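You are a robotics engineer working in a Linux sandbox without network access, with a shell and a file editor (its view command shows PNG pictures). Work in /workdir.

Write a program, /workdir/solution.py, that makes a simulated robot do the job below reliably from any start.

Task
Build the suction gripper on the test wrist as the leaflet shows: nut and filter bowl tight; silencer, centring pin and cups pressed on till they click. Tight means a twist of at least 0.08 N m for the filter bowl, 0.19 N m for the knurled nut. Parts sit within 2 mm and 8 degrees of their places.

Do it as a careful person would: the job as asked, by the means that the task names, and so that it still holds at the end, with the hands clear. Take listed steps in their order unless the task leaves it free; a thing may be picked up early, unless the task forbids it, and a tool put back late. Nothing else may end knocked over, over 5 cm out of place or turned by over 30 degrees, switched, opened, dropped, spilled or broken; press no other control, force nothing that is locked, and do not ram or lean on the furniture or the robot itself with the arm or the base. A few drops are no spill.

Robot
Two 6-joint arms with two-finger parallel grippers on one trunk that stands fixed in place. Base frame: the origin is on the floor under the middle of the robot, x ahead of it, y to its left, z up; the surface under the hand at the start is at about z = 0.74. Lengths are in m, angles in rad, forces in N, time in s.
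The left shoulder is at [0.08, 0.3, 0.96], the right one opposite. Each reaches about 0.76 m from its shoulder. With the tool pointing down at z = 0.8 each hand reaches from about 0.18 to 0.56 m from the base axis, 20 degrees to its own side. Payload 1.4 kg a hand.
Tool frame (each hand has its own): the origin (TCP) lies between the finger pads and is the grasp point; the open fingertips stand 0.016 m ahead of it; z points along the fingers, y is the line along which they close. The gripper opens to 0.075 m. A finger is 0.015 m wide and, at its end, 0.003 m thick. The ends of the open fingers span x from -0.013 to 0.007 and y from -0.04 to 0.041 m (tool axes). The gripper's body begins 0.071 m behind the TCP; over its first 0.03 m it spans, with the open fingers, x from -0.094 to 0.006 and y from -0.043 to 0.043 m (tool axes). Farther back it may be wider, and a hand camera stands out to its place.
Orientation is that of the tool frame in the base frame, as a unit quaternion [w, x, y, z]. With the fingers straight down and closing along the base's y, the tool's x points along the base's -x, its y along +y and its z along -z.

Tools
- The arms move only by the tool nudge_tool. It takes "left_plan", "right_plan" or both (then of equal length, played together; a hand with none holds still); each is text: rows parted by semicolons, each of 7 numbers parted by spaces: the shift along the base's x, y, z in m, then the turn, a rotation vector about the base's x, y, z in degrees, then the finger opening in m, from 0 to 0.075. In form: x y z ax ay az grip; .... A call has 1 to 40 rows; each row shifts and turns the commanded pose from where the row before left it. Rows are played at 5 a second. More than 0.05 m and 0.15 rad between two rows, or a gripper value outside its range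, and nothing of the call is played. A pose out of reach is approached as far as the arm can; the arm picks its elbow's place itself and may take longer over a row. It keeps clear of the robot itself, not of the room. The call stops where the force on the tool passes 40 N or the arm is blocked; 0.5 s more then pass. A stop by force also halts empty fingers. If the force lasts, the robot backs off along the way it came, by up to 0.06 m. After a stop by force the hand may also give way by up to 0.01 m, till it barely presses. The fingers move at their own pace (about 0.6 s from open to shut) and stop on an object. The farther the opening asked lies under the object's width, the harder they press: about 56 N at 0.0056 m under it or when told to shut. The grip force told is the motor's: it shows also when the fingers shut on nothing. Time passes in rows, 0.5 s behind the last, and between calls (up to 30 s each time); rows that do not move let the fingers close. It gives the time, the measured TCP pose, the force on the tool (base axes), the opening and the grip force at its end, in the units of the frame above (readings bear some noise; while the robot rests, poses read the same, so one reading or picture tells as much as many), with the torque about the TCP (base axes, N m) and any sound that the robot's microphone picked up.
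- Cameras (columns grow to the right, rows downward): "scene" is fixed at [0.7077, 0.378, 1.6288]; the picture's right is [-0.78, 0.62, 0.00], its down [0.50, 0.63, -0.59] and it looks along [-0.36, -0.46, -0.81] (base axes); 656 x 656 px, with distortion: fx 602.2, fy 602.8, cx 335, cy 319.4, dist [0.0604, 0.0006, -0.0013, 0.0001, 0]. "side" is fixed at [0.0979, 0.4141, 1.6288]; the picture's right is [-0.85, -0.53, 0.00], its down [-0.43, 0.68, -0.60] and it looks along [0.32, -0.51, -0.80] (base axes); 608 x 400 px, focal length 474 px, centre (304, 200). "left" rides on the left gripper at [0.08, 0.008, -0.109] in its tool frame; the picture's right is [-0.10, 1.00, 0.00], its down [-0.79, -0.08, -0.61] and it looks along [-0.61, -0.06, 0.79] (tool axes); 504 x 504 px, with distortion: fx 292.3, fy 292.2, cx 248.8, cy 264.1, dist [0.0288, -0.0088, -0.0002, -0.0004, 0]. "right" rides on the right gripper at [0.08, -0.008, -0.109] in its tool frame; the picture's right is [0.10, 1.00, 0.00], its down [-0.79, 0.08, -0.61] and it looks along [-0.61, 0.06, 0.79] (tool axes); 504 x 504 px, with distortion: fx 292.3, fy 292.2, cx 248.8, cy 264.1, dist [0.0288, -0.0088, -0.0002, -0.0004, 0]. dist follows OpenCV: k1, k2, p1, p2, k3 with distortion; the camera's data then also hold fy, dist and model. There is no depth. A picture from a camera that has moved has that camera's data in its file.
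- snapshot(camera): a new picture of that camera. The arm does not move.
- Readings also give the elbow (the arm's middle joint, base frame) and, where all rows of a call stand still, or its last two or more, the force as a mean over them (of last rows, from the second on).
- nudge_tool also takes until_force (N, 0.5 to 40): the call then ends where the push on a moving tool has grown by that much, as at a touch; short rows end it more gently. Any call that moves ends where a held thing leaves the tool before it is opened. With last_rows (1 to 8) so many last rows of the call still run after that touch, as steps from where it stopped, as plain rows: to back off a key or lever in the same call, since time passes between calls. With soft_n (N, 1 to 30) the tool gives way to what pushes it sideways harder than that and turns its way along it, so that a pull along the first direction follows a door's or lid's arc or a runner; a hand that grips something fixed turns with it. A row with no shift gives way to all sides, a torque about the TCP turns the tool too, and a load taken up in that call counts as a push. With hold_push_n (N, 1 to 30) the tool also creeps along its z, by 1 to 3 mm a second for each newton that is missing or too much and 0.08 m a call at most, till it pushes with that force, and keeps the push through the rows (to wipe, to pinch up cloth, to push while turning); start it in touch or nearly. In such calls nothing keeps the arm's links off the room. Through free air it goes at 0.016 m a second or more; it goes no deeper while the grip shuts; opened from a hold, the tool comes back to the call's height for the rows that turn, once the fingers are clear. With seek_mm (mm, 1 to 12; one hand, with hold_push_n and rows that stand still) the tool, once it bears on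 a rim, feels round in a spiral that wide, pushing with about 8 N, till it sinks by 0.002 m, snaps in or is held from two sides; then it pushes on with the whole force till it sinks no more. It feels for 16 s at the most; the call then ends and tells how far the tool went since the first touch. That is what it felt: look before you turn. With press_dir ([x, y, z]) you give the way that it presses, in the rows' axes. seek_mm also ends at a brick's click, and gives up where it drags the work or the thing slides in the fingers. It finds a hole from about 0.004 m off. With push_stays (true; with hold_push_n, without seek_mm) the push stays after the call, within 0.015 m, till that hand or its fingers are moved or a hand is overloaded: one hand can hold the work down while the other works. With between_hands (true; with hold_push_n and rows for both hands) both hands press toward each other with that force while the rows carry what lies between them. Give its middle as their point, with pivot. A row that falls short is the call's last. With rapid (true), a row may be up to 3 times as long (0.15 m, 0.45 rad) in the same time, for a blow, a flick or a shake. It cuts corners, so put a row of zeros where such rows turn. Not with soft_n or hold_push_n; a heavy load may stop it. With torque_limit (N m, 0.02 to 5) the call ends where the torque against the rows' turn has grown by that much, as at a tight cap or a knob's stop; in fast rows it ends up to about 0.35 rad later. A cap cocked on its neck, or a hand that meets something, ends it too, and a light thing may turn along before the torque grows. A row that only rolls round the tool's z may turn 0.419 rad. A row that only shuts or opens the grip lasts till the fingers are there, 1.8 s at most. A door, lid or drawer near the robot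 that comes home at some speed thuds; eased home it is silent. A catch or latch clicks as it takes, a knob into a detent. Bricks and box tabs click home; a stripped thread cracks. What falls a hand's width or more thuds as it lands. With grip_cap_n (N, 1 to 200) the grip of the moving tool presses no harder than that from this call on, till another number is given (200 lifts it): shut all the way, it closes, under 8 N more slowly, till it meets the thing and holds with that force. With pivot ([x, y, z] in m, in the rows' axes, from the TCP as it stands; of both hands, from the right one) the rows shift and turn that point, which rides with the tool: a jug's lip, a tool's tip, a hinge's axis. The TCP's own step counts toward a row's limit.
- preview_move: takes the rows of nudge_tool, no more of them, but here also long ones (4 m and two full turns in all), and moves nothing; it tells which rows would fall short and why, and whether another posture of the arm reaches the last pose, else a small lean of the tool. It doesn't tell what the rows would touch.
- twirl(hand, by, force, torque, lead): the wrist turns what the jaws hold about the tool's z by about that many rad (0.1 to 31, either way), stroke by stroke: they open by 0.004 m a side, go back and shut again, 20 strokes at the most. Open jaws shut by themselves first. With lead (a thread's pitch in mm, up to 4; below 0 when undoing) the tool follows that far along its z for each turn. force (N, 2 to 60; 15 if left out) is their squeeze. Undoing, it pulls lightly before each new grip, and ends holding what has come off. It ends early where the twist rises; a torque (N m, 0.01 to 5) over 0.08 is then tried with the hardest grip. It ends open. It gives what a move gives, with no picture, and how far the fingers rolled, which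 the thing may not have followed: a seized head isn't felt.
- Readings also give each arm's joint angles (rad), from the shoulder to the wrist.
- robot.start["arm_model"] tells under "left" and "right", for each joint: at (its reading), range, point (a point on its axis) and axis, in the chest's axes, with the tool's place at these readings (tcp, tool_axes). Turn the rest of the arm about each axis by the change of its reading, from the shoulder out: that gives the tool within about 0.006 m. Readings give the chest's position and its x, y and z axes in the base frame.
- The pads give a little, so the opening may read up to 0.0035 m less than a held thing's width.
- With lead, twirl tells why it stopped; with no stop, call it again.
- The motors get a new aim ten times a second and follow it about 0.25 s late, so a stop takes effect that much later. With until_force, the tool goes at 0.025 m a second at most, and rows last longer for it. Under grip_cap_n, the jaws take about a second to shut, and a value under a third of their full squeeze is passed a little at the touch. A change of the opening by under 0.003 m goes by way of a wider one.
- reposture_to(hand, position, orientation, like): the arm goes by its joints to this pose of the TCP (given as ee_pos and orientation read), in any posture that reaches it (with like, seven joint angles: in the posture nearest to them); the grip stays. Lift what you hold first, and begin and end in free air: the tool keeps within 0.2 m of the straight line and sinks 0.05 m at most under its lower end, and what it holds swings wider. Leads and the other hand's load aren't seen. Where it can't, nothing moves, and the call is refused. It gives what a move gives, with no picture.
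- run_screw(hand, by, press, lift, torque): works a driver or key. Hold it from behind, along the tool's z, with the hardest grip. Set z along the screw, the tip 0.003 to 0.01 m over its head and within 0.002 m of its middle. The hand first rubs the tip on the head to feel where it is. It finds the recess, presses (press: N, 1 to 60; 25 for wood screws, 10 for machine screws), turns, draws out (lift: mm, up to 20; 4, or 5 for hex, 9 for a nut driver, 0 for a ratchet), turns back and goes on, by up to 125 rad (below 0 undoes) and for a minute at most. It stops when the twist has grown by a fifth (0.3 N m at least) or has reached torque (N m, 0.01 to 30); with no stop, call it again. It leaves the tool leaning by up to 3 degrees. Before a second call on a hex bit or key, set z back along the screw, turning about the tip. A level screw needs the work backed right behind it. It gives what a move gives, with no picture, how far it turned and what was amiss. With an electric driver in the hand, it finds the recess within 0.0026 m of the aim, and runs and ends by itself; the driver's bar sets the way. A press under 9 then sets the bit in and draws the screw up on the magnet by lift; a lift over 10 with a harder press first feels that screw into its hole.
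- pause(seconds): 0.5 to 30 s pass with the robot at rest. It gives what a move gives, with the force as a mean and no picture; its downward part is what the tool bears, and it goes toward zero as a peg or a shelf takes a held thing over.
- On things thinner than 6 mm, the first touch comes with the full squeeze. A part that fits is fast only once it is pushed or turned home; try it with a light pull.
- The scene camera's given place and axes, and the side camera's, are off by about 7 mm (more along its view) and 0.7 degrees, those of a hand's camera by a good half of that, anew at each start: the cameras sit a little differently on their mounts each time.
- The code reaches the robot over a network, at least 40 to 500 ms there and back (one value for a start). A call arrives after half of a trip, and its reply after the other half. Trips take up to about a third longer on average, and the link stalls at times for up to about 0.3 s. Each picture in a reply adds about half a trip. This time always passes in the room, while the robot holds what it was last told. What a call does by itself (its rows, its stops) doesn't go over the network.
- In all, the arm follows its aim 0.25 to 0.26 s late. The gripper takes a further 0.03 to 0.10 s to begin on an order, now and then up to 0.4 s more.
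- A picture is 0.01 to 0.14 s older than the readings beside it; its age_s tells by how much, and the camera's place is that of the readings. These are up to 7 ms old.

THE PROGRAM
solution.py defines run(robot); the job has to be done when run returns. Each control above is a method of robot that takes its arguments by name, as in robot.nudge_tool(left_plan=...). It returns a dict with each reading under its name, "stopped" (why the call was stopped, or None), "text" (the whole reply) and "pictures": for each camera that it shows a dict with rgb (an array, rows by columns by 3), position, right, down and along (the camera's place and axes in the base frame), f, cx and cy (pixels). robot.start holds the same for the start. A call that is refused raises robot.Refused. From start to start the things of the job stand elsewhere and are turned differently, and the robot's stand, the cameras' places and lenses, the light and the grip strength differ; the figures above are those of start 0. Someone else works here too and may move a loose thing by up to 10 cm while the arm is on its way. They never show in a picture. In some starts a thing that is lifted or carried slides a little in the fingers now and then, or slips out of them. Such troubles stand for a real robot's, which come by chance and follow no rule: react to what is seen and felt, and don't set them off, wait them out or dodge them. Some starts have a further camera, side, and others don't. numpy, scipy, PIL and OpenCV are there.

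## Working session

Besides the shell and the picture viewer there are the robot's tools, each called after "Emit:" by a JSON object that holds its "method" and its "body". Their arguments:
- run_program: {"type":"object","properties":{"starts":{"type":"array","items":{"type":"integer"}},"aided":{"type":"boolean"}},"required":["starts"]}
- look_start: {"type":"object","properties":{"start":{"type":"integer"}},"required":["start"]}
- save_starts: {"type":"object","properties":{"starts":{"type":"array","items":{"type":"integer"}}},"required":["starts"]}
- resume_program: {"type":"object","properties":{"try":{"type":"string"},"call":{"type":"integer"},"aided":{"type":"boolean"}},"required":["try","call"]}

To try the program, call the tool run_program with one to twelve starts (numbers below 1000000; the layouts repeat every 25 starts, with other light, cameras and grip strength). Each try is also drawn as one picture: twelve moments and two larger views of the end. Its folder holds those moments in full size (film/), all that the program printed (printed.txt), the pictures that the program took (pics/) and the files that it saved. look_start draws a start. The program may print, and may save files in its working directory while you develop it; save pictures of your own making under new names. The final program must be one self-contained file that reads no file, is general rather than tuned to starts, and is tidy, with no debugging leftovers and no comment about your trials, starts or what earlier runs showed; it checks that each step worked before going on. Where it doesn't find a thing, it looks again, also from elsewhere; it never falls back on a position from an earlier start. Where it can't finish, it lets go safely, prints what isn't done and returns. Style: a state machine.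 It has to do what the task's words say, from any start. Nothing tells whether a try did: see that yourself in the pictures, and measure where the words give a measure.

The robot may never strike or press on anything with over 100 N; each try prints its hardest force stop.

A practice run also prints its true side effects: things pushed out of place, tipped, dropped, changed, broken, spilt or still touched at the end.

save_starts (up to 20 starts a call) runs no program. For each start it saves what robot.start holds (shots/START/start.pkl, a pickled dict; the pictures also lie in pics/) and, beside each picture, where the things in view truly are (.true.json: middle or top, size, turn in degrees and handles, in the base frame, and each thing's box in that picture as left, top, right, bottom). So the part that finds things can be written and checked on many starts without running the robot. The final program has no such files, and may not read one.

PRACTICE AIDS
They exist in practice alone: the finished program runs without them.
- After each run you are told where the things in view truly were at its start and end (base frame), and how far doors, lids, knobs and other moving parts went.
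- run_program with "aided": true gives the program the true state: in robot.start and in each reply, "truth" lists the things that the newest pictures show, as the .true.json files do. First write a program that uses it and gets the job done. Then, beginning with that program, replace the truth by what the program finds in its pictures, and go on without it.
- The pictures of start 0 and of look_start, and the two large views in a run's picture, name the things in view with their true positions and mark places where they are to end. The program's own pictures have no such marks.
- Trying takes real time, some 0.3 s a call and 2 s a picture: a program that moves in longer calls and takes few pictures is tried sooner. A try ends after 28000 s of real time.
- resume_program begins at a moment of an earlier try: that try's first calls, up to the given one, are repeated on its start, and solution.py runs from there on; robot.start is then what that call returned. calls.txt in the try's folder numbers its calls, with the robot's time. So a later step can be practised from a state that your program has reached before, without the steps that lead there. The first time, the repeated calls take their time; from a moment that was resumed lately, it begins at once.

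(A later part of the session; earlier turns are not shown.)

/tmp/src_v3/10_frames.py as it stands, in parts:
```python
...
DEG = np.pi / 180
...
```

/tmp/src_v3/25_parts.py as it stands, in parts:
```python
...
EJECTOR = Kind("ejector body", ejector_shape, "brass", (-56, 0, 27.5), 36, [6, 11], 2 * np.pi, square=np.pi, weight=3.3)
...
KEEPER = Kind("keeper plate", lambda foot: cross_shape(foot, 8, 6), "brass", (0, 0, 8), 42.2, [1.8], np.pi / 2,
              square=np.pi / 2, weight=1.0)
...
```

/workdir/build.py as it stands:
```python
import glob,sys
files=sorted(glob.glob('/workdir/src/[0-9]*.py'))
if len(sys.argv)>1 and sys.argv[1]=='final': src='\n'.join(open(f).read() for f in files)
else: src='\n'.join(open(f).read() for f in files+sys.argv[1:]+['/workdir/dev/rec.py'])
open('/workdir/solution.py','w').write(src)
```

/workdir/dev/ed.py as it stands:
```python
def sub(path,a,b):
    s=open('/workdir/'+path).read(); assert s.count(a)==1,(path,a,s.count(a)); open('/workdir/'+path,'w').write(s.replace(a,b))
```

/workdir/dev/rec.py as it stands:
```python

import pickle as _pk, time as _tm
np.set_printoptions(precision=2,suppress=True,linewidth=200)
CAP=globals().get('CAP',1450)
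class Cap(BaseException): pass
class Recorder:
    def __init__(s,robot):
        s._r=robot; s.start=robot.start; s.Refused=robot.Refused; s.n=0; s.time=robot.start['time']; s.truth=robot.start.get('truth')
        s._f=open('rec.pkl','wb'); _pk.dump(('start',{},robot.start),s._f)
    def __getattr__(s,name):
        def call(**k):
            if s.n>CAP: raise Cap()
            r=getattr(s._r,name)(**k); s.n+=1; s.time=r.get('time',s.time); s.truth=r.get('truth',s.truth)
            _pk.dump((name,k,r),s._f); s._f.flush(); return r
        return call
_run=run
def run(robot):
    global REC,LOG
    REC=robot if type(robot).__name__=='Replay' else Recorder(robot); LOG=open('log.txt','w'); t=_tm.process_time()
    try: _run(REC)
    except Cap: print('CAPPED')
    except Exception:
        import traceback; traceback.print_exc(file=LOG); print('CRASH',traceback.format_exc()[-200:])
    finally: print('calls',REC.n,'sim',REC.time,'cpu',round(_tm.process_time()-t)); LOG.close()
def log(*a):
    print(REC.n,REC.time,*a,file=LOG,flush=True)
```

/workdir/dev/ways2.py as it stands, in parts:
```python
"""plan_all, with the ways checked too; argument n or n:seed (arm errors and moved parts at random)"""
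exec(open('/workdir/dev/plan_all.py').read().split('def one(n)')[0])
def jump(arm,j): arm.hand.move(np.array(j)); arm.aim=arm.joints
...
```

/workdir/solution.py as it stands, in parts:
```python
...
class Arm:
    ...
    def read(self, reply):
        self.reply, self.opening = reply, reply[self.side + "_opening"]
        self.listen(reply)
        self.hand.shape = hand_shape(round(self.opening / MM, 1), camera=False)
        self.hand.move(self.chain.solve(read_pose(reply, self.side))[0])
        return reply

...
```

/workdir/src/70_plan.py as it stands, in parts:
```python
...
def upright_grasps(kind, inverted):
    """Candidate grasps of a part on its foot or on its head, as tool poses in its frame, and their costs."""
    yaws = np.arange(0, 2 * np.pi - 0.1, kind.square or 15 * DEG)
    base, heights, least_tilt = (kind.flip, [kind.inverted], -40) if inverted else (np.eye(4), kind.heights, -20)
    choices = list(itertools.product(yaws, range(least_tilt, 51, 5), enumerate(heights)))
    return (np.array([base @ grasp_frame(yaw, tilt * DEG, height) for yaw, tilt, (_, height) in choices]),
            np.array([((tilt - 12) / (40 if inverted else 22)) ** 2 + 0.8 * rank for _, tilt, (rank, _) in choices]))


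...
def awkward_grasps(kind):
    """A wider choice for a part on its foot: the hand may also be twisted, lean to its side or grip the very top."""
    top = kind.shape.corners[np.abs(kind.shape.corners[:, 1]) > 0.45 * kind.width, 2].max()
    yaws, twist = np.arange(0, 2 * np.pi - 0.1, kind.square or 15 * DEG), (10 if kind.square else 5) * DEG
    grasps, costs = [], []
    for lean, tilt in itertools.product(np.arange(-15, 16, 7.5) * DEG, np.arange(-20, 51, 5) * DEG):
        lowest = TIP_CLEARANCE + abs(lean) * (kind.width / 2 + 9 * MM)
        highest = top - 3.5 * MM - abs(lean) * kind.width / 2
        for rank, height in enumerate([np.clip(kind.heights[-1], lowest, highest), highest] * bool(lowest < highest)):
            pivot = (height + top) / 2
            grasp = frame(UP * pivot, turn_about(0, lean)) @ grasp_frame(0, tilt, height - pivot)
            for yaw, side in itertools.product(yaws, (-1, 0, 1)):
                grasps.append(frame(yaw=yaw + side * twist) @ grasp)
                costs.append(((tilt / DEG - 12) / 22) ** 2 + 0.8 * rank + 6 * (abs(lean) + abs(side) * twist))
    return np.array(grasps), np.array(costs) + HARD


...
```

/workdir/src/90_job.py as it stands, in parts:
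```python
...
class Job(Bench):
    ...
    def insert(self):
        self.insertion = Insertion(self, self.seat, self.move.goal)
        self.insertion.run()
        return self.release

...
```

```bash
cd /workdir; cat src/85_skills.py; cat src/90_job.py
```

```text
# ---------------------------------------------------------------- handling

SEATED = spread((0.25, 0.25, 0.3), (0.2, 0.2, 0.7))
SEAT_SLACK, SQUARE_SLACK, NUT_DRAG = 2 * MM, 0.9 * DEG, 0.6 * DEG
GRASP_ERRORS = np.r_[1.8 * MM, 1.8 * MM, 1.3 * MM, 2.5 * DEG, 2.5 * DEG, 2.5 * DEG]
GATE_ERRORS = np.r_[0.55 * MM, 0.55 * MM, 2 * MM, 1.5 * DEG, 1.5 * DEG, 1.5 * DEG]
PECKS = np.array([(0, 0), (0, 0), (1, 0), (-1, 0), (0, 1), (0, -1), (1.8, 0), (-1.8, 0), (0.9, 1.5), (-0.9, -1.5)]) * MM
OVER_GATE, THROUGH_GATE = 3 * MM, 3.8 * MM


class Lost(Trouble):
    """The part isn't where it was thought to be."""


class Barred(Trouble):
    """The hand can't get to a pose."""

    def __init__(self, pose):
        super().__init__("there is no clear way")
        self.pose = pose


def nudge_of(part):
    """The covariance of a small step that a part on the table may have made."""
    return about(part.shape.middle * UP, in_own_axes(part.pose, spread((5, 5, 0.01), (0.01, 0.01, 8))))


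def slide_of(part, size):
    """The covariance of a slide between the pads, which is mostly up or down."""
    upward, into_part = np.r_[part.pose[2, :3], 0, 0, 0] * 2 * size * MM, adjoint(inverse(part.local))
    step = about(PAD, spread(np.array([0.6, 0.4, 0.6]) * size, np.array([1, 3, 1]) * size))
    return into_part @ step @ into_part.T + np.outer(upward, upward) + spread(0.2, (0.3, 0.3, 1.5))


class Bench(Cell):
    """The things that the hands can do. One arm works at a time, and the other is parked."""

    def __init__(self, robot):
        super().__init__(robot)
        self.arm, self.unseen, self.snags = self.arms[1], STUD_TOP * MM, []

    def obstacles(self, *without, further=()):
        return Obstacles(self.world, self.wrist, without, self.unseen, further, self.snags)

    def carrier_of(self, seat):
        return seat.base.part if seat.base else self.wrist

    def place_of(self, seat):
        carrier = self.carrier_of(seat)
        return carrier.pose @ seat.local if carrier else self.wrist.pose @ seat.nominal

    def unsettle(self, turn=0.7):
        """The plates on the stud may have turned within their play."""
        for body in self.world.things():
            if body.seat and body.kind.period:
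                body.doubt(spread((0.1, 0.1, 0), (0, 0, turn)))

    def travel(self, arm, pose, opening=None):
        if arm.hand.solve(pose)[1] < 0.02:
            raise Barred(pose)
        self.travel_to(arm, arm.hand.joints_for(pose), opening)

    def travel_to(self, arm, joints, opening=None):
        """A narrow way is taken slowly, and a very narrow one only once others have been tried."""
        shortfall, stations = find_way(arm, self.obstacles(), joints, max(arm.opening, opening or 0))
        if shortfall > min(12 + 2 * len(self.snags), 20) * MM:
            raise Barred(arm.hand.poses_at(joints))
        if stations:
            arm.follow(arm.legs(stations, 1.0 if shortfall < 8 * MM else 0.4), grips=opening)

    def park(self, arm):
        joints = np.array([0.35 if arm.side == "right" else -0.35, -0.1, 1.95, 0.9, np.pi / 2, 0])
        if np.abs(arm.joints - joints).max() > 0.1:
            self.switch_to(arm)
            self.travel_to(arm, joints)

    def switch_to(self, arm):
        """A stop of one arm shifts the other's aim too, so that is set anew."""
        if arm is not self.arm:
            self.arm = arm
            arm.reset_aim()

    def use(self, arm):
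        for other in self.arms:
            if other is not arm:
                self.park(other)
        self.switch_to(arm)

    def go_to_view(self, point, distance, turn=0.0, arms=None):
        """Brings a hand camera to bear on the point. Tells whether any can."""
        arms = arms or sorted(self.arms, key=lambda arm: arm is not self.arm)
        for further in (0, 0.04, 0.08):
            arm, pose = best_view(arms, self.obstacles(), point, distance + further, turn)
            if arm:
                self.use(arm)
                self.travel(arm, pose, 0.0)
                return True
        return False

    def sight(self, part, search=False):
        """Looks at a part that should be at rest where it was last seen."""
        if self.look(self.arm, part, nudge_of(part), search=search) is False:
            raise Lost(f"the {part.kind.name} isn't where it was")

    def take(self, part, grasp):
        arm = self.arm
        arm.follow(arm.line(shifted(part.pose @ grasp, UP * 0.014)))
        self.sight(part)
        arm.follow(arm.line(part.pose @ grasp, 0.004))
        arm.trim(part.pose @ grasp, PAD, GRASP_ERRORS, 3)
        self.look(arm, part, nudge_of(part))
        arm.trim(part.pose @ grasp, PAD, 1.5 * GRASP_ERRORS, 2)
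        if np.abs(arm.miss(part.pose @ grasp, PAD) / GRASP_ERRORS).max() > 2.5:
            raise Trouble(f"the hand doesn't get down to the {part.kind.name}")
        self.grip(part, grasp)
        self.lift()

    def grip(self, part, grasp):
        """Shuts the fingers, which centres the part between them and, unless it is far askew, squares it to them."""
        arm, askew = self.arm, slant(part.kind, grasp)
        arm.relax(0.0)
        arm.span = span(part.kind, grasp)
        if not -5 * MM < arm.opening - arm.span < (3 + 20 * askew) * MM:
            raise Lost(f"the fingers missed the {part.kind.name}")
        part.hand_over(arm.hand, about(apply(grasp, PAD), spread(4 * askew, 0.7 * askew / DEG)))
        part.doubt(in_own_axes(part.local, spread((0.3, 2, 0.3), (1.5, 0.5, 1.5))))
        across, own = part.local[1, :3], self.world.own(part)
        middle, squared = (UP * arm.span / 2, 0.0) if endwise(grasp) else (UP * part.kind.heights[0], 1.0)
        rates = [np.r_[across, np.cross(middle, across)] @ own, np.r_[0, 0, 0, squared * np.cross(UP, across)] @ own]
        self.world.measure(np.array(rates), -np.array([apply(part.local, middle)[1], squared * across[2]]),
                           np.diag([(0.4 + 6 * askew) * MM, 0.6 * DEG + 0.7 * askew]) ** 2)
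        arm.semblance.follow(part, arm.camera)
        arm.load, arm.clicked = part, False

    def holds(self):
        return self.arm.load and self.arm.opening > self.arm.span - 5 * MM

    def check_load(self, also=()):
        """Looks how the load lies in the fingers now. Tells of it as see does."""
        arm, part = self.arm, self.arm.load
        if not self.holds():
            raise Lost(f"the {part.kind.name} has left the fingers")
        part.doubt(spread(0.3, 0.6) if arm.touching else spread(0.1, 0.15))
        there = self.look(arm, part, slide_of(part, 1), also)
        return self.see(arm, self.picture, part, slide_of(part, 3)) if there is False else there

    def let_go(self, parent):
        arm, part = self.arm, self.arm.load
        arm.relax()
        part.hand_over(parent, spread(1, 2))
        arm.set_grip(min(WIDE_OPEN, max(arm.span, arm.opening) + 2 * RELEASE_GAP))
        arm.load = None
        self.lift()

    def lift(self):
        """Takes the hand up, and a load off the stud; by the shoulder alone where the arm can't reach that."""
        arm, length = self.arm, CLEAR
        if arm.load:
            x, y, z = arm.load.pose[:3, 3] - self.wrist.pose[:3, 3]
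            length = max(length, (STUD_TOP * MM + APPROACH - z) * (np.hypot(x, y) < 0.008))
        pose = shifted(arm.hand.pose, UP * length) if length > CLEAR else arm.clear_of(arm.hand.pose)
        if arm.hand.solve(pose)[1] < 0.02:
            arm.inch(SHOULDER * -2 * length, 6)
        else:
            arm.follow(arm.line(pose, 0.007))

    def set_down(self, goal):
        arm, part, table = self.arm, self.arm.load, self.world.table
        rest = inverse(table.pose) @ goal
        self.travel(arm, shifted(goal, UP * 0.025) @ inverse(part.local))
        for height, pace in ((0.006, 0.006), (-0.004, 0.002)):
            self.check_load()
            tool = shifted(table.pose @ rest, UP * height) @ inverse(part.local)
            arm.follow(arm.line(tool, pace), touching=height < 0)
        self.check_load()
        self.let_go(table)
        part.visits, part.relays = 0, part.relays + 1
        self.sight(self.place(part.kind, part.kind.settled(part.local), 2, part))


class Insertion:
    """Takes a held part down into its seat."""

    def __init__(self, bench, seat, goal):
        self.bench, self.arm, self.seat, self.part = bench, bench.arm, seat, bench.arm.load
        self.yaw = yaw_of(inverse(bench.place_of(seat)) @ goal)
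        self.pressed = False
        if seat.kind.period:
            self.yaw -= wrap(self.yaw, seat.kind.period)

    @property
    def origin(self):
        """The seat's frame, taken down to the foot of the test wrist."""
        place = self.bench.place_of(self.seat)
        return frame(place[:3, 3] - UP * self.seat.height, yaw=yaw_of(place) + self.yaw)

    @property
    def offset(self):
        return base_step(self.origin, self.part.pose)

    @property
    def point(self):
        return self.part.local[:3, 3]

    @property
    def seated(self):
        x, y, z = self.offset[:3]
        return max(np.hypot(x, y), z - self.seat.rest) < SEAT_SLACK and (self.pressed or not self.seat.clicks)

    def assume(self, height, covariance):
        """Takes the part to be over its seat, at that height."""
        local = self.seat.local @ frame(UP * (height - self.seat.height), yaw=self.yaw)
        self.part.put(self.bench.carrier_of(self.seat), local, covariance)

    def locate(self):
        """Looks for the part once it is let go: in its seat, or caught on the way there. Tells whether it was seen."""
        bench, seat = self.bench, self.seat
        self.assume(seat.rest, SEATED + spread((0, 0, 0.7), 0))
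        if bench.look(bench.arm, self.part, spread(2, 3)) and (self.pressed or self.part.fit.support > PLAIN):
            return True
        for gate in seat.gates[seat.gates < STUD_TOP * MM]:
            self.assume(gate, spread(1.5, (2, 2, 8)))
            if bench.see(bench.arm, bench.picture, self.part) and self.part.fit.support > PLAIN:
                return True
        return False

    def tool(self, height, shift=(0, 0), yaw=0.0):
        return shifted(self.origin @ frame(UP * height, yaw=yaw), np.r_[shift, 0]) @ inverse(self.part.local)

    def look(self):
        if self.arm.touching:
            self.bench.unsettle()
        return self.bench.check_load([self.seat.base.part] if self.seat.base else [])

    def past(self, gate):
        """Looks whether the part is through the gate; if not, it is wiggled first."""
        self.look()
        if self.offset[2] > gate - THROUGH_GATE:
            self.wiggle(5)
            self.look()
        if self.offset[2] > gate - THROUGH_GATE:
            self.arm.relax()
        return self.offset[2] < gate - THROUGH_GATE or self.seat.clicks and self.arm.clicked

    def run(self):
        self.bench.travel(self.arm, self.tool(self.seat.gates[0] + APPROACH))
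        self.arm.clicked = False
        if self.look() is False:
            raise Trouble(f"the {self.part.kind.name} has shifted in the fingers")
        self.enter(self.seat.gates[0])
        for gate in self.seat.gates[1:]:
            self.pass_gate(gate)
        self.lower()
        self.press_home()
        self.pressed = True
        if self.seat.kind in (MANIFOLD, KEEPER):
            self.square_up()

    def enter(self, gate):
        """Lines the part up in free air and lowers it by the shoulder alone, which keeps to a known arc."""
        arm = self.arm
        for peck in PECKS:
            arm.follow(arm.line(self.tool(gate + OVER_GATE + MM), 0.003))
            self.look()
            arc = arm.chain.rates(arm.joints, self.part.pose[:3, 3])[:3, 1]
            outward = unit(arm.hand.pose[:2, 0] * -1)
            shift = peck @ np.array([outward, outward[::-1] * (-1, 1)]) + arc[:2] / arc[2] * (OVER_GATE + MM)
            arm.trim(self.tool(gate + OVER_GATE, shift), self.point, GATE_ERRORS)
            arm.inch(SHOULDER * (gate - 2 * THROUGH_GATE - self.offset[2]) / arc[2], 5, touching=True)
            if self.past(gate):
                return
            arm.follow(arm.line(self.tool(gate + 0.012), 0.005))
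        raise Trouble(f"the {self.part.kind.name} doesn't go on")

    def wiggle(self, force, radius=0.025):
        """Bears down and circles with the wrist."""
        arm = self.arm
        rates = arm.chain.rates(arm.joints, self.part.pose[:3, 3])
        middle = arm.joints + arm.sag(arm.joints) + arm.friction.lead(SHOULDER) - force * rates[2] / STIFFNESS
        angles = np.arange(16) * np.pi / 4
        circle_ = np.zeros((16, 6))
        circle_[:, 3], circle_[:, 4] = radius * np.cos(angles), radius * np.sin(angles)
        arm.play([middle, *(middle + circle_), middle, middle], touching=True)

    def pass_gate(self, gate):
        """Goes on down a pin that already guides the part, to where its turn must match too."""
        arm, beyond = self.arm, max(gate - 2 * THROUGH_GATE, self.seat.height - MM)
        for yaw in np.array([0, 0, 1.2, -1.2, 2.5, -2.5]) * DEG:
            arm.follow(arm.line(self.tool(gate + OVER_GATE, yaw=yaw), 0.005), touching=True)
            self.look()
            arm.follow(arm.line(self.tool(beyond, yaw=yaw), 0.002), force=2)
            if self.past(gate):
                return
        raise Trouble(f"the {self.part.kind.name} doesn't go down")

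    def lower(self):
        """Lowers the part till something carries it."""
        rest, before = self.seat.loose, np.inf
        while rest + 2 * MM < self.offset[2] < before - 4 * MM:
            before = self.offset[2]
            self.arm.follow(self.arm.line(self.tool(max(before - 10 * MM, rest - MM)), 0.003), force=1)
            self.look()

    def press_home(self):
        """Presses ever harder, till the part is down and, if it is to click, has clicked. One that is held a little
        askew settles once it is let go."""
        arm, seat = self.arm, self.seat
        for force in (3, 6, 10, 14, 18, 23, 28)[:None if seat.clicks else 3]:
            arm.follow([arm.hand.joints_for(self.tool(self.offset[2] - 2 * MM))] * 4, force=force)
            self.look()
            down = self.offset[2] < seat.loose + SEAT_SLACK
            if arm.clicked if seat.clicks else down:
                return
            if not down and force <= 10:
                self.wiggle(force)
        if self.offset[2] > seat.loose + SEAT_SLACK * (1 if seat.clicks else 2):
            raise Trouble(f"the {self.part.kind.name} doesn't go home")

    def square_up(self):
        """Screwing drags the plates round within their play. This turns them back, by what the nut will take more."""
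        arm, ejector = self.arm, next(body for body in self.bench.bodies(EJECTOR) if body.seat)
        for _ in range(4):
            askew, centre = yaw_of(inverse(self.bench.wrist.pose) @ ejector.pose) - NUT_DRAG, self.part.pose[:3, 3]
            if abs(askew) < SQUARE_SLACK:
                break
            turn = frame(centre, yaw=-np.clip(askew, -2.5 * DEG, 2.5 * DEG)) @ frame(-centre)
            arm.follow(arm.line(turn @ arm.hand.pose, 0.002), force=1)
            self.bench.unsettle(1.0)
            self.look()
# ---------------------------------------------------------------- the state machine

MOST_ATTEMPTS, MOST_SETBACKS, MOST_VIEWS = 30, 14, 90


class GiveUp(Exception):
    """The job can't be finished."""


def apart(body, other):
    return np.linalg.norm((body.pose - other.pose)[:2, 3])


class Job(Bench):
    """Each state is a method that does one step, checks it and returns the next state."""

    def __init__(self, robot):
        super().__init__(robot)
        self.seats, self.seat, self.part, self.move, self.insertion = leaflet(), None, None, None, None
        self.attempts, self.setbacks, self.views, self.trouble, self.regrasp = 0, 0, 0, None, False
        self.lookouts = [(y, turn) for turn in (0.0, 0.5, -0.5) for y in (-0.2, 0.1, -0.45, 0.35)]
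        self.trials, self.tour, self.early = list(itertools.product(self.arms, (0.4, -0.4))), [], []

    def run(self):
        state = self.locate
        while state:
            try:
                state = state()
            except GiveUp as reason:
                print(f"Giving up: {reason}.")
                state = self.abandon
            except Exception as trouble:
                self.trouble, state = trouble, self.recover

    # -- finding things

    def glance(self, point, distance, turn=0.0, arms=None):
        if self.go_to_view(point, distance, turn, arms):
            self.look(self.arm, search=True)

    def locate(self):
        """Looks from high up for the test wrist and the leaflet."""
        if self.lookouts and not self.bodies(BOARD):
            y, turn = self.lookouts.pop(0)
            self.glance(np.array([0.5, y, TABLE]), 0.4, turn)
            return self.locate
        if not self.wrist:
            raise GiveUp("the test wrist wasn't found")
        self.lookouts, self.unseen = [], 0.05
        self.trials.sort(key=lambda trial: trial[0] is not self.arm)
        return self.calibrate

    def calibrate(self):
        """Shows each arm the test wrist from two sides, which tells how far the arm is off its readings."""
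        if not self.trials:
            return self.begin_survey
        arm, turn = self.trials.pop(0)
        self.glance(apply(self.wrist.pose, UP * 0.04), 0.28, turn, [arm])
        return self.calibrate

    def begin_survey(self):
        rows = [(x, y) for k, y in enumerate((0.11, 0.29, -0.07, -0.25)) for x in (0.11, -0.04, -0.19)[::(-1) ** k]]
        points = [np.r_[self.wrist.pose[:2, 3] + row, TABLE] for row in rows]
        if self.hints:
            points.sort(key=lambda point: np.linalg.norm(point - self.hints[-1]))
        self.tour = [(point, turn) for turn in (0.0, 0.6, -0.6) for point in points]
        self.views, self.unseen = 0, 0.05
        return self.survey

    def survey(self):
        """Looks round until every part has been seen twice, or there is nowhere left to look."""
        unsure, self.views = self.unsure(), self.views + 1
        if self.views > MOST_VIEWS or not (unsure or self.missing() and (self.hints or self.tour)):
            self.hints, self.tour, self.unseen = [], [], 0.0
            self.early = [part for part in self.loose()
                          if part.sure and (not stands(part.pose) or self.walled_in(part))]
            return self.choose
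        if unsure:
            part = min(unsure, key=lambda part: apart(part, self.arm.hand))
            part.visits += 1
            turn = 0.4 * (-1) ** part.visits
            if part.right_way < 1 and abs(part.pose[2, 2]) < 0.5:
                axis, ray = part.pose[:2, 2], part.pose[:2, 3] - self.arm.chain.root[:2]
                turn = wrap(np.arctan2(*axis[::-1]) - np.arctan2(*ray[::-1]) + turn / 3, np.pi)
            self.glance(apply(part.pose, part.shape.middle * UP), 0.22, turn)
        elif self.hints:
            self.glance(self.hints.pop(), 0.27)
        else:
            point, turn = self.tour.pop(0)
            self.strayed.update(self.missing() if turn else ())
            self.toppled |= self.strayed
            self.glance(point, 0.27, turn)
        return self.survey

    # -- deciding

    def open_seat(self, kind=None):
        """The next seat to be filled, of all or for a kind of part; of like ones, the farthest from the robot."""
        seats = [seat for seat in self.seats if not seat.done and kind in (None, seat.kind)]
        return max((seat for seat in seats if seat.kind is seats[0].kind), default=None,
                   key=lambda seat: round(self.place_of(seat)[0, 3] / 0.02))

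    def walled_in(self, part):
        """Whether the growing gripper would keep the hand from the part."""
        if not self.open_seat(part.kind) or apart(part, self.wrist) > 0.25:
            return False
        last = max(k for k, seat in enumerate(self.seats) if seat.kind is part.kind)
        coming = [(seat.kind.shape, self.place_of(seat)) for seat in self.seats[:last] if not seat.part]
        earlier = [other for other in self.loose() if PARTS.index(other.kind) <= PARTS.index(part.kind)]
        now, then = (Carry(self.arms, self.obstacles(*earlier, further=more), part).least for more in ([], coming))
        return then > max(now + 1, EASY)

    def neighbours(self, parts):
        return [other for other in self.loose() if other not in parts and self.open_seat(other.kind) and any(
            apart(other, part) < 0.06 + part.shape.radius + other.shape.radius for part in parts)]

    def plan(self, part, may_seat=True):
        seat = self.open_seat(part.kind)
        goals = alike(part.kind, shifted(self.place_of(seat), UP * (seat.loose - seat.height)))
        return Carry(self.arms, self.obstacles(part), part).best(goals, seat.rise, may_seat and seat is self.seat)

    def choose(self):
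        """Picks the next move: first what can't wait, then the part that is due, else what stands in its way, and as a
        last resort any of them by an awkward grasp."""
        self.seat, self.part, self.attempts = self.open_seat(), None, self.attempts + 1
        if not self.seat:
            return self.finish
        if self.attempts > MOST_ATTEMPTS:
            raise GiveUp(f"the {self.seat.kind.name} couldn't be fitted")
        if self.seat.part:
            return self.screw
        if self.unsure() or self.hints and self.missing():
            return self.begin_survey
        due = self.loose(self.seat.kind)
        early = [part for part in self.loose() if part in self.early and self.open_seat(part.kind)]
        parts = early * (self.attempts < MOST_ATTEMPTS / 2) + due + self.neighbours(due)
        for last_resort, part in itertools.product((False, True), parts):
            self.part, self.move = part, self.plan(part, stands(part.pose))
            doubtful = self.move.awkward or part not in due and part.relays
            if self.move.arm and (last_resort or part in early or not doubtful):
                return self.approach
        raise GiveUp(f"the {self.seat.kind.name} " + ("can't be reached" if due else "wasn't found"))

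    # -- moving a part

    def approach(self):
        """Hovers over the part. If it isn't quite as it was thought to be, the move is planned anew."""
        part, move, before = self.part, self.move, self.part.local
        self.use(move.arm)
        self.travel(move.arm, shifted(part.pose @ move.grasp, UP * HOVER), move.opening)
        self.sight(part, search=bool(self.missing()))
        step = step_between(before, part.local)
        changed = np.linalg.norm(step[:3]) > 6 * MM or np.linalg.norm(step[3:6 if part.kind.period else 5]) > 5 * DEG
        return self.choose if changed else self.pick

    def pick(self):
        self.regrasp = self.move.awkward or not stands(self.part.pose)
        self.take(self.part, self.move.grasp)
        return self.carry

    def carry(self):
        """Plans the way on with the part as it really lies in the fingers."""
        self.regrasp |= self.check_load() is False
        self.move = self.plan(self.part, not self.regrasp)
        if not self.move.arm:
            raise Trouble(f"there is no place for the {self.part.kind.name}")
        return self.insert if self.move.home else self.relay

    def relay(self):
        self.set_down(self.move.goal)
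        self.early = [part for part in self.early if part is not self.part or not stands(part.pose)]
        return self.choose

    def insert(self):
        self.insertion = Insertion(self, self.seat, self.move.goal)
        self.insertion.run()
        return self.release

    def release(self):
        self.let_go(self.wrist)
        return self.check

    def check(self):
        """Makes sure that the part sits in its seat, if need be from other sides. One that doesn't is taken anew."""
        seat, part, insertion, there = self.seat, self.part, self.insertion, False
        for turn in (None, 0.5, -0.5):
            if turn is None or self.go_to_view(self.place_of(seat)[:3, 3], 0.22, turn):
                there = insertion.locate()
                if there and insertion.seated:
                    insertion.assume(max(insertion.offset[2], seat.height) if seat.torque else seat.height, SEATED)
                    part.seat, seat.part, self.part = seat, part, None
                    return self.screw if seat.torque else self.done
        part.hand_over(self.world.table, spread(0.5, 0.5))
        self.insertion = None
        if not there:
            raise Lost(f"the {part.kind.name} isn't in its seat")
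        return self.choose

    def screw(self):
        Screwing(self, self.seat).run()
        return self.done

    def done(self):
        self.seat.done, self.attempts, self.setbacks, self.insertion, self.snags = True, 0, 0, None, []
        return self.choose

    # -- when something goes wrong

    def recover(self):
        """Gets the hand clear. A part that it still holds is tried once more, then taken anew; a lost one is sought."""
        arm, part, self.setbacks = self.arm, self.part, self.setbacks + 1
        if self.setbacks > MOST_SETBACKS:
            raise GiveUp(self.trouble)
        print(f"Setback: {self.trouble}.")
        if not isinstance(self.trouble, Lost):
            self.snags.append(self.trouble.pose if isinstance(self.trouble, Barred) else arm.hand.pose)
        arm.relax()
        if self.holds() and arm.clicked and self.insertion and self.seat.clicks:
            self.insertion.pressed = True
            return self.release
        if self.holds():
            self.regrasp, self.insertion = self.regrasp or self.setbacks % 2 == 0, None
            self.lift()
            return self.carry
        if part and self.insertion and np.hypot(*self.insertion.offset[:2]) < 0.01:
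            return self.release if arm.load else self.check
        self.insertion = None
        if arm.load or part and isinstance(self.trouble, Lost):
            self.forget(part)
            arm.load = self.part = None
        if arm.opening > 2 * MM and arm.grip == 0:
            arm.set_grip(min(arm.opening + 2 * RELEASE_GAP + 2 * MM, WIDE_OPEN))
        if self.wrist and arm.hand.pose[2, 3] < TABLE + 0.2:
            self.lift()
        unfinished = [(self.lookouts, self.locate), (self.trials, self.calibrate), (self.tour, self.survey)]
        return next((state for left, state in unfinished if left), self.choose)

    def abandon(self):
        """Puts down what is held and clears the hands."""
            if self.holds():
                self.lift()
                move = self.plan(self.arm.load, False)
                if move.arm:
                    self.set_down(move.goal)
            if self.holds():
                pose = self.arm.hand.pose
                drop = apply(self.arm.load.pose, self.arm.load.shape.corners)[:, 2].min() - TABLE
                with contextlib.suppress(Stopped):
                    self.arm.follow(self.arm.line(shifted(pose, -UP * drop), 0.005), touching=True, until_force=12)
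                self.let_go(self.world.table)
        return self.finish

    def finish(self):
        for arm in sorted(self.arms, key=lambda arm: arm is not self.arm):
                self.park(arm)
        undone = [seat.kind.name + " (not tight)" * bool(seat.part) for seat in self.seats if not seat.done]
        print("Not done: " + ", ".join(undone) if undone else "The suction gripper is built.")


def run(robot):
    Job(robot).run()
```

```bash
cd /workdir; cat dev/ways2.py; python - <<'E'
import sys
sys.path.insert(0,'/workdir/dev')
from ed import sub
sub('src/70_plan.py',"""    yaws, twist = np.arange(0, 2 * np.pi - 0.1, kind.square or 15 * DEG), (10 if kind.square else 5) * DEG
    grasps, costs = [], []
""","""    yaws = np.arange(0, 2 * np.pi - 0.1, kind.square or 15 * DEG)
    grasps, costs, twist = [], [], (10 if kind in (EJECTOR, KEEPER) else 5) * DEG
""")
E
export OMP_NUM_THREADS=1 OPENBLAS_NUM_THREADS=1; python build.py dev/trace.py; timeout 200 python dev/mock.py 1 | tail -5
```

```text
"""plan_all, with the ways checked too; argument n or n:seed (arm errors and moved parts at random)"""
exec(open('/workdir/dev/plan_all.py').read().split('def one(n)')[0])
def jump(arm,j): arm.hand.move(np.array(j)); arm.aim=arm.joints
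def way(c,arm,pose,opening):
    if arm.hand.solve(pose)[1]<.02: return 9
    j=arm.hand.joints_for(pose); short,st=find_way(arm,c.obstacles(),j,max(arm.opening,opening or 0)); jump(arm,j); return short
def one(a):
    n,seed=(list(map(int,a.split(':')))+[0])[:2]
    c=setup(n); w=c.world; s='%5s'%a; t=time.time(); c.unseen=0; rng=np.random.default_rng(seed*100+n)
    if not c.bodies(BOARD): Body(w,BOARD,w.table,frame((W[n][0]+.17,W[n][1]-.02,0),yaw=-90*DEG),spread(1,1))
    for arm in c.arms:
        if seed: arm.hand.errors[0]+=rng.normal(0,Hand.DOUBT[0])
        jump(arm,[0.35 if arm.side=="right" else -0.35,-0.1,1.95,0.9,np.pi/2,0])
    if seed:
        r=c.bodies(RACK)[0]; r.local=r.local@frame((*rng.normal((0,.003),.002,2),0)); r=c.bodies(BOARD)[0]; r.local=r.local@frame((*rng.normal(0,.003,2),0))
        for b in c.loose(): b.local=shifted(b.local,np.r_[rng.normal(0,.001,2),0])
    moved=set(rng.choice(18,3)) if seed>1 else set()
    for b in w.things(): b.sure=True
    c.survey()
    while True:
        seat=c.open_seat()
        if not seat: break
        part=None; nm=seat.kind.name.split()[-1][:3]
        if c.loose(seat.kind):
            try: c.choose(); part=c.part; m=c.move
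            except GiveUp as e: part=c.loose(seat.kind)[0]; s+=' '+nm+':NONE%s'%(part.pose[:2,3]-W[n]).round(3); m=None
            if m and c.seats.index(seat) in moved and stands(part.pose):
                moved.discard(c.seats.index(seat)); p0=part.local
                for _ in range(50):
                    an=rng.uniform(0,7); part.local=shifted(p0,rng.uniform(.04,.1)*np.array([np.cos(an),np.sin(an),0])); ob=c.obstacles(part); ob.table-=.1
                    if ob.gap(part.shape,part.pose)>.008 and part.pose[0,3]>.25: break
                continue
            if m and m.awkward: s+=' AWK'
            if m:
                arm=m.arm; a1=way(c,arm,shifted(part.pose@m.grasp,UP*HOVER),m.opening)
                at=part.pose[:2,3].round(3); jump(arm,arm.hand.joints_for(part.pose@m.grasp)); part.hand_over(arm.hand,spread(0,0)); arm.load=part; arm.opening=span(part.kind,m.grasp)
                jump(arm,arm.hand.joints_for(arm.clear_of(arm.hand.pose)))
                a2=way(c,arm,shifted(m.goal,UP*(seat.rise if m.home else .025))@inverse(part.local),None)
                jump(arm,arm.hand.joints_for(arm.clear_of(m.goal@inverse(part.local)))); arm.load=None; part.hand_over(w.table,spread(0,0)); arm.opening+=.006
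                if max(a1,a2)>.008: s+=' [%s %s %s to %.0f on %.0f]'%(nm,at,tilt(m),a1*1e3,a2*1e3)
            if m and not m.home: part.local=part.kind.settled(inverse(w.table.pose)@m.goal); part.relays+=1; c.early=[p for p in c.early if p is not part or not stands(p.pose)]; s+=' '+part.kind.name.split()[-1][:3]+'>'; continue
        part=part or Body(w,seat.kind,w.table,frame(),spread(1,1))
        part.put(c.carrier_of(seat),seat.local,spread(1,1)); part.seat=seat; seat.part=part; c.seat=seat; c.done()
    return s+' %ds'%(time.time()-t)
if __name__=='__main__':
    import multiprocessing as mp
    for s in mp.Pool(2).imap(one,sys.argv[1:] or [str(k) for k in range(25)]): print(s,flush=True)
The suction gripper is built.
calls 769 sim 1155.4 cpu 19
```

```bash
cd /workdir; python build.py final; wc -l solution.py; awk 'length>120' solution.py | wc -l; grep -nE "truth|log\(|open\(|pickle|REC\b|start [0-9]|trial run|debug|TODO" solution.py | head; python -c "import ast,sys;ast.parse(open('solution.py').read())"; python -m pyflakes solution.py 2>/dev/null | head; cp solution.py dev/final_v4.py; rm -rf /tmp/src_v4; cp -r src /tmp/src_v4; head -40 solution.py
```

```text
2631 solution.py
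0
411:        light = np.log(self.rgb.astype(np.float32) + 25)
616:    light = cv2.GaussianBlur(np.log(picture.rgb.astype(np.float32) + 12), (0, 0), 1.0)
"""Builds the suction gripper on the test wrist, in the leaflet's order.

Models of the parts are fitted to the hand cameras' pictures. One filter takes in all fits, and so learns where the
things are and how far each arm lies off its readings. The state machine at the end of the file does the job.
"""
import contextlib
import functools
import itertools

import cv2
import numpy as np
from scipy.linalg import block_diag
from scipy.spatial import ConvexHull
from scipy.spatial.transform import Rotation

PIXEL_ORIGIN = 0.5
FAINT_EDGE = 0.05
EDGE_NOISE = 1.0

# ---------------------------------------------------------------- frames

MM = 0.001
DEG = np.pi / 180
UP = np.array([0.0, 0.0, 1.0])
TABLE = 0.74


class Trouble(Exception):
    """A step didn't work out."""


def unit(v):
    return v / np.maximum(np.linalg.norm(v, axis=-1, keepdims=True), 1e-12)


def wrap(angle, period=2 * np.pi):
    return (angle + period / 2) % period - period / 2


def rotation(vector):
```

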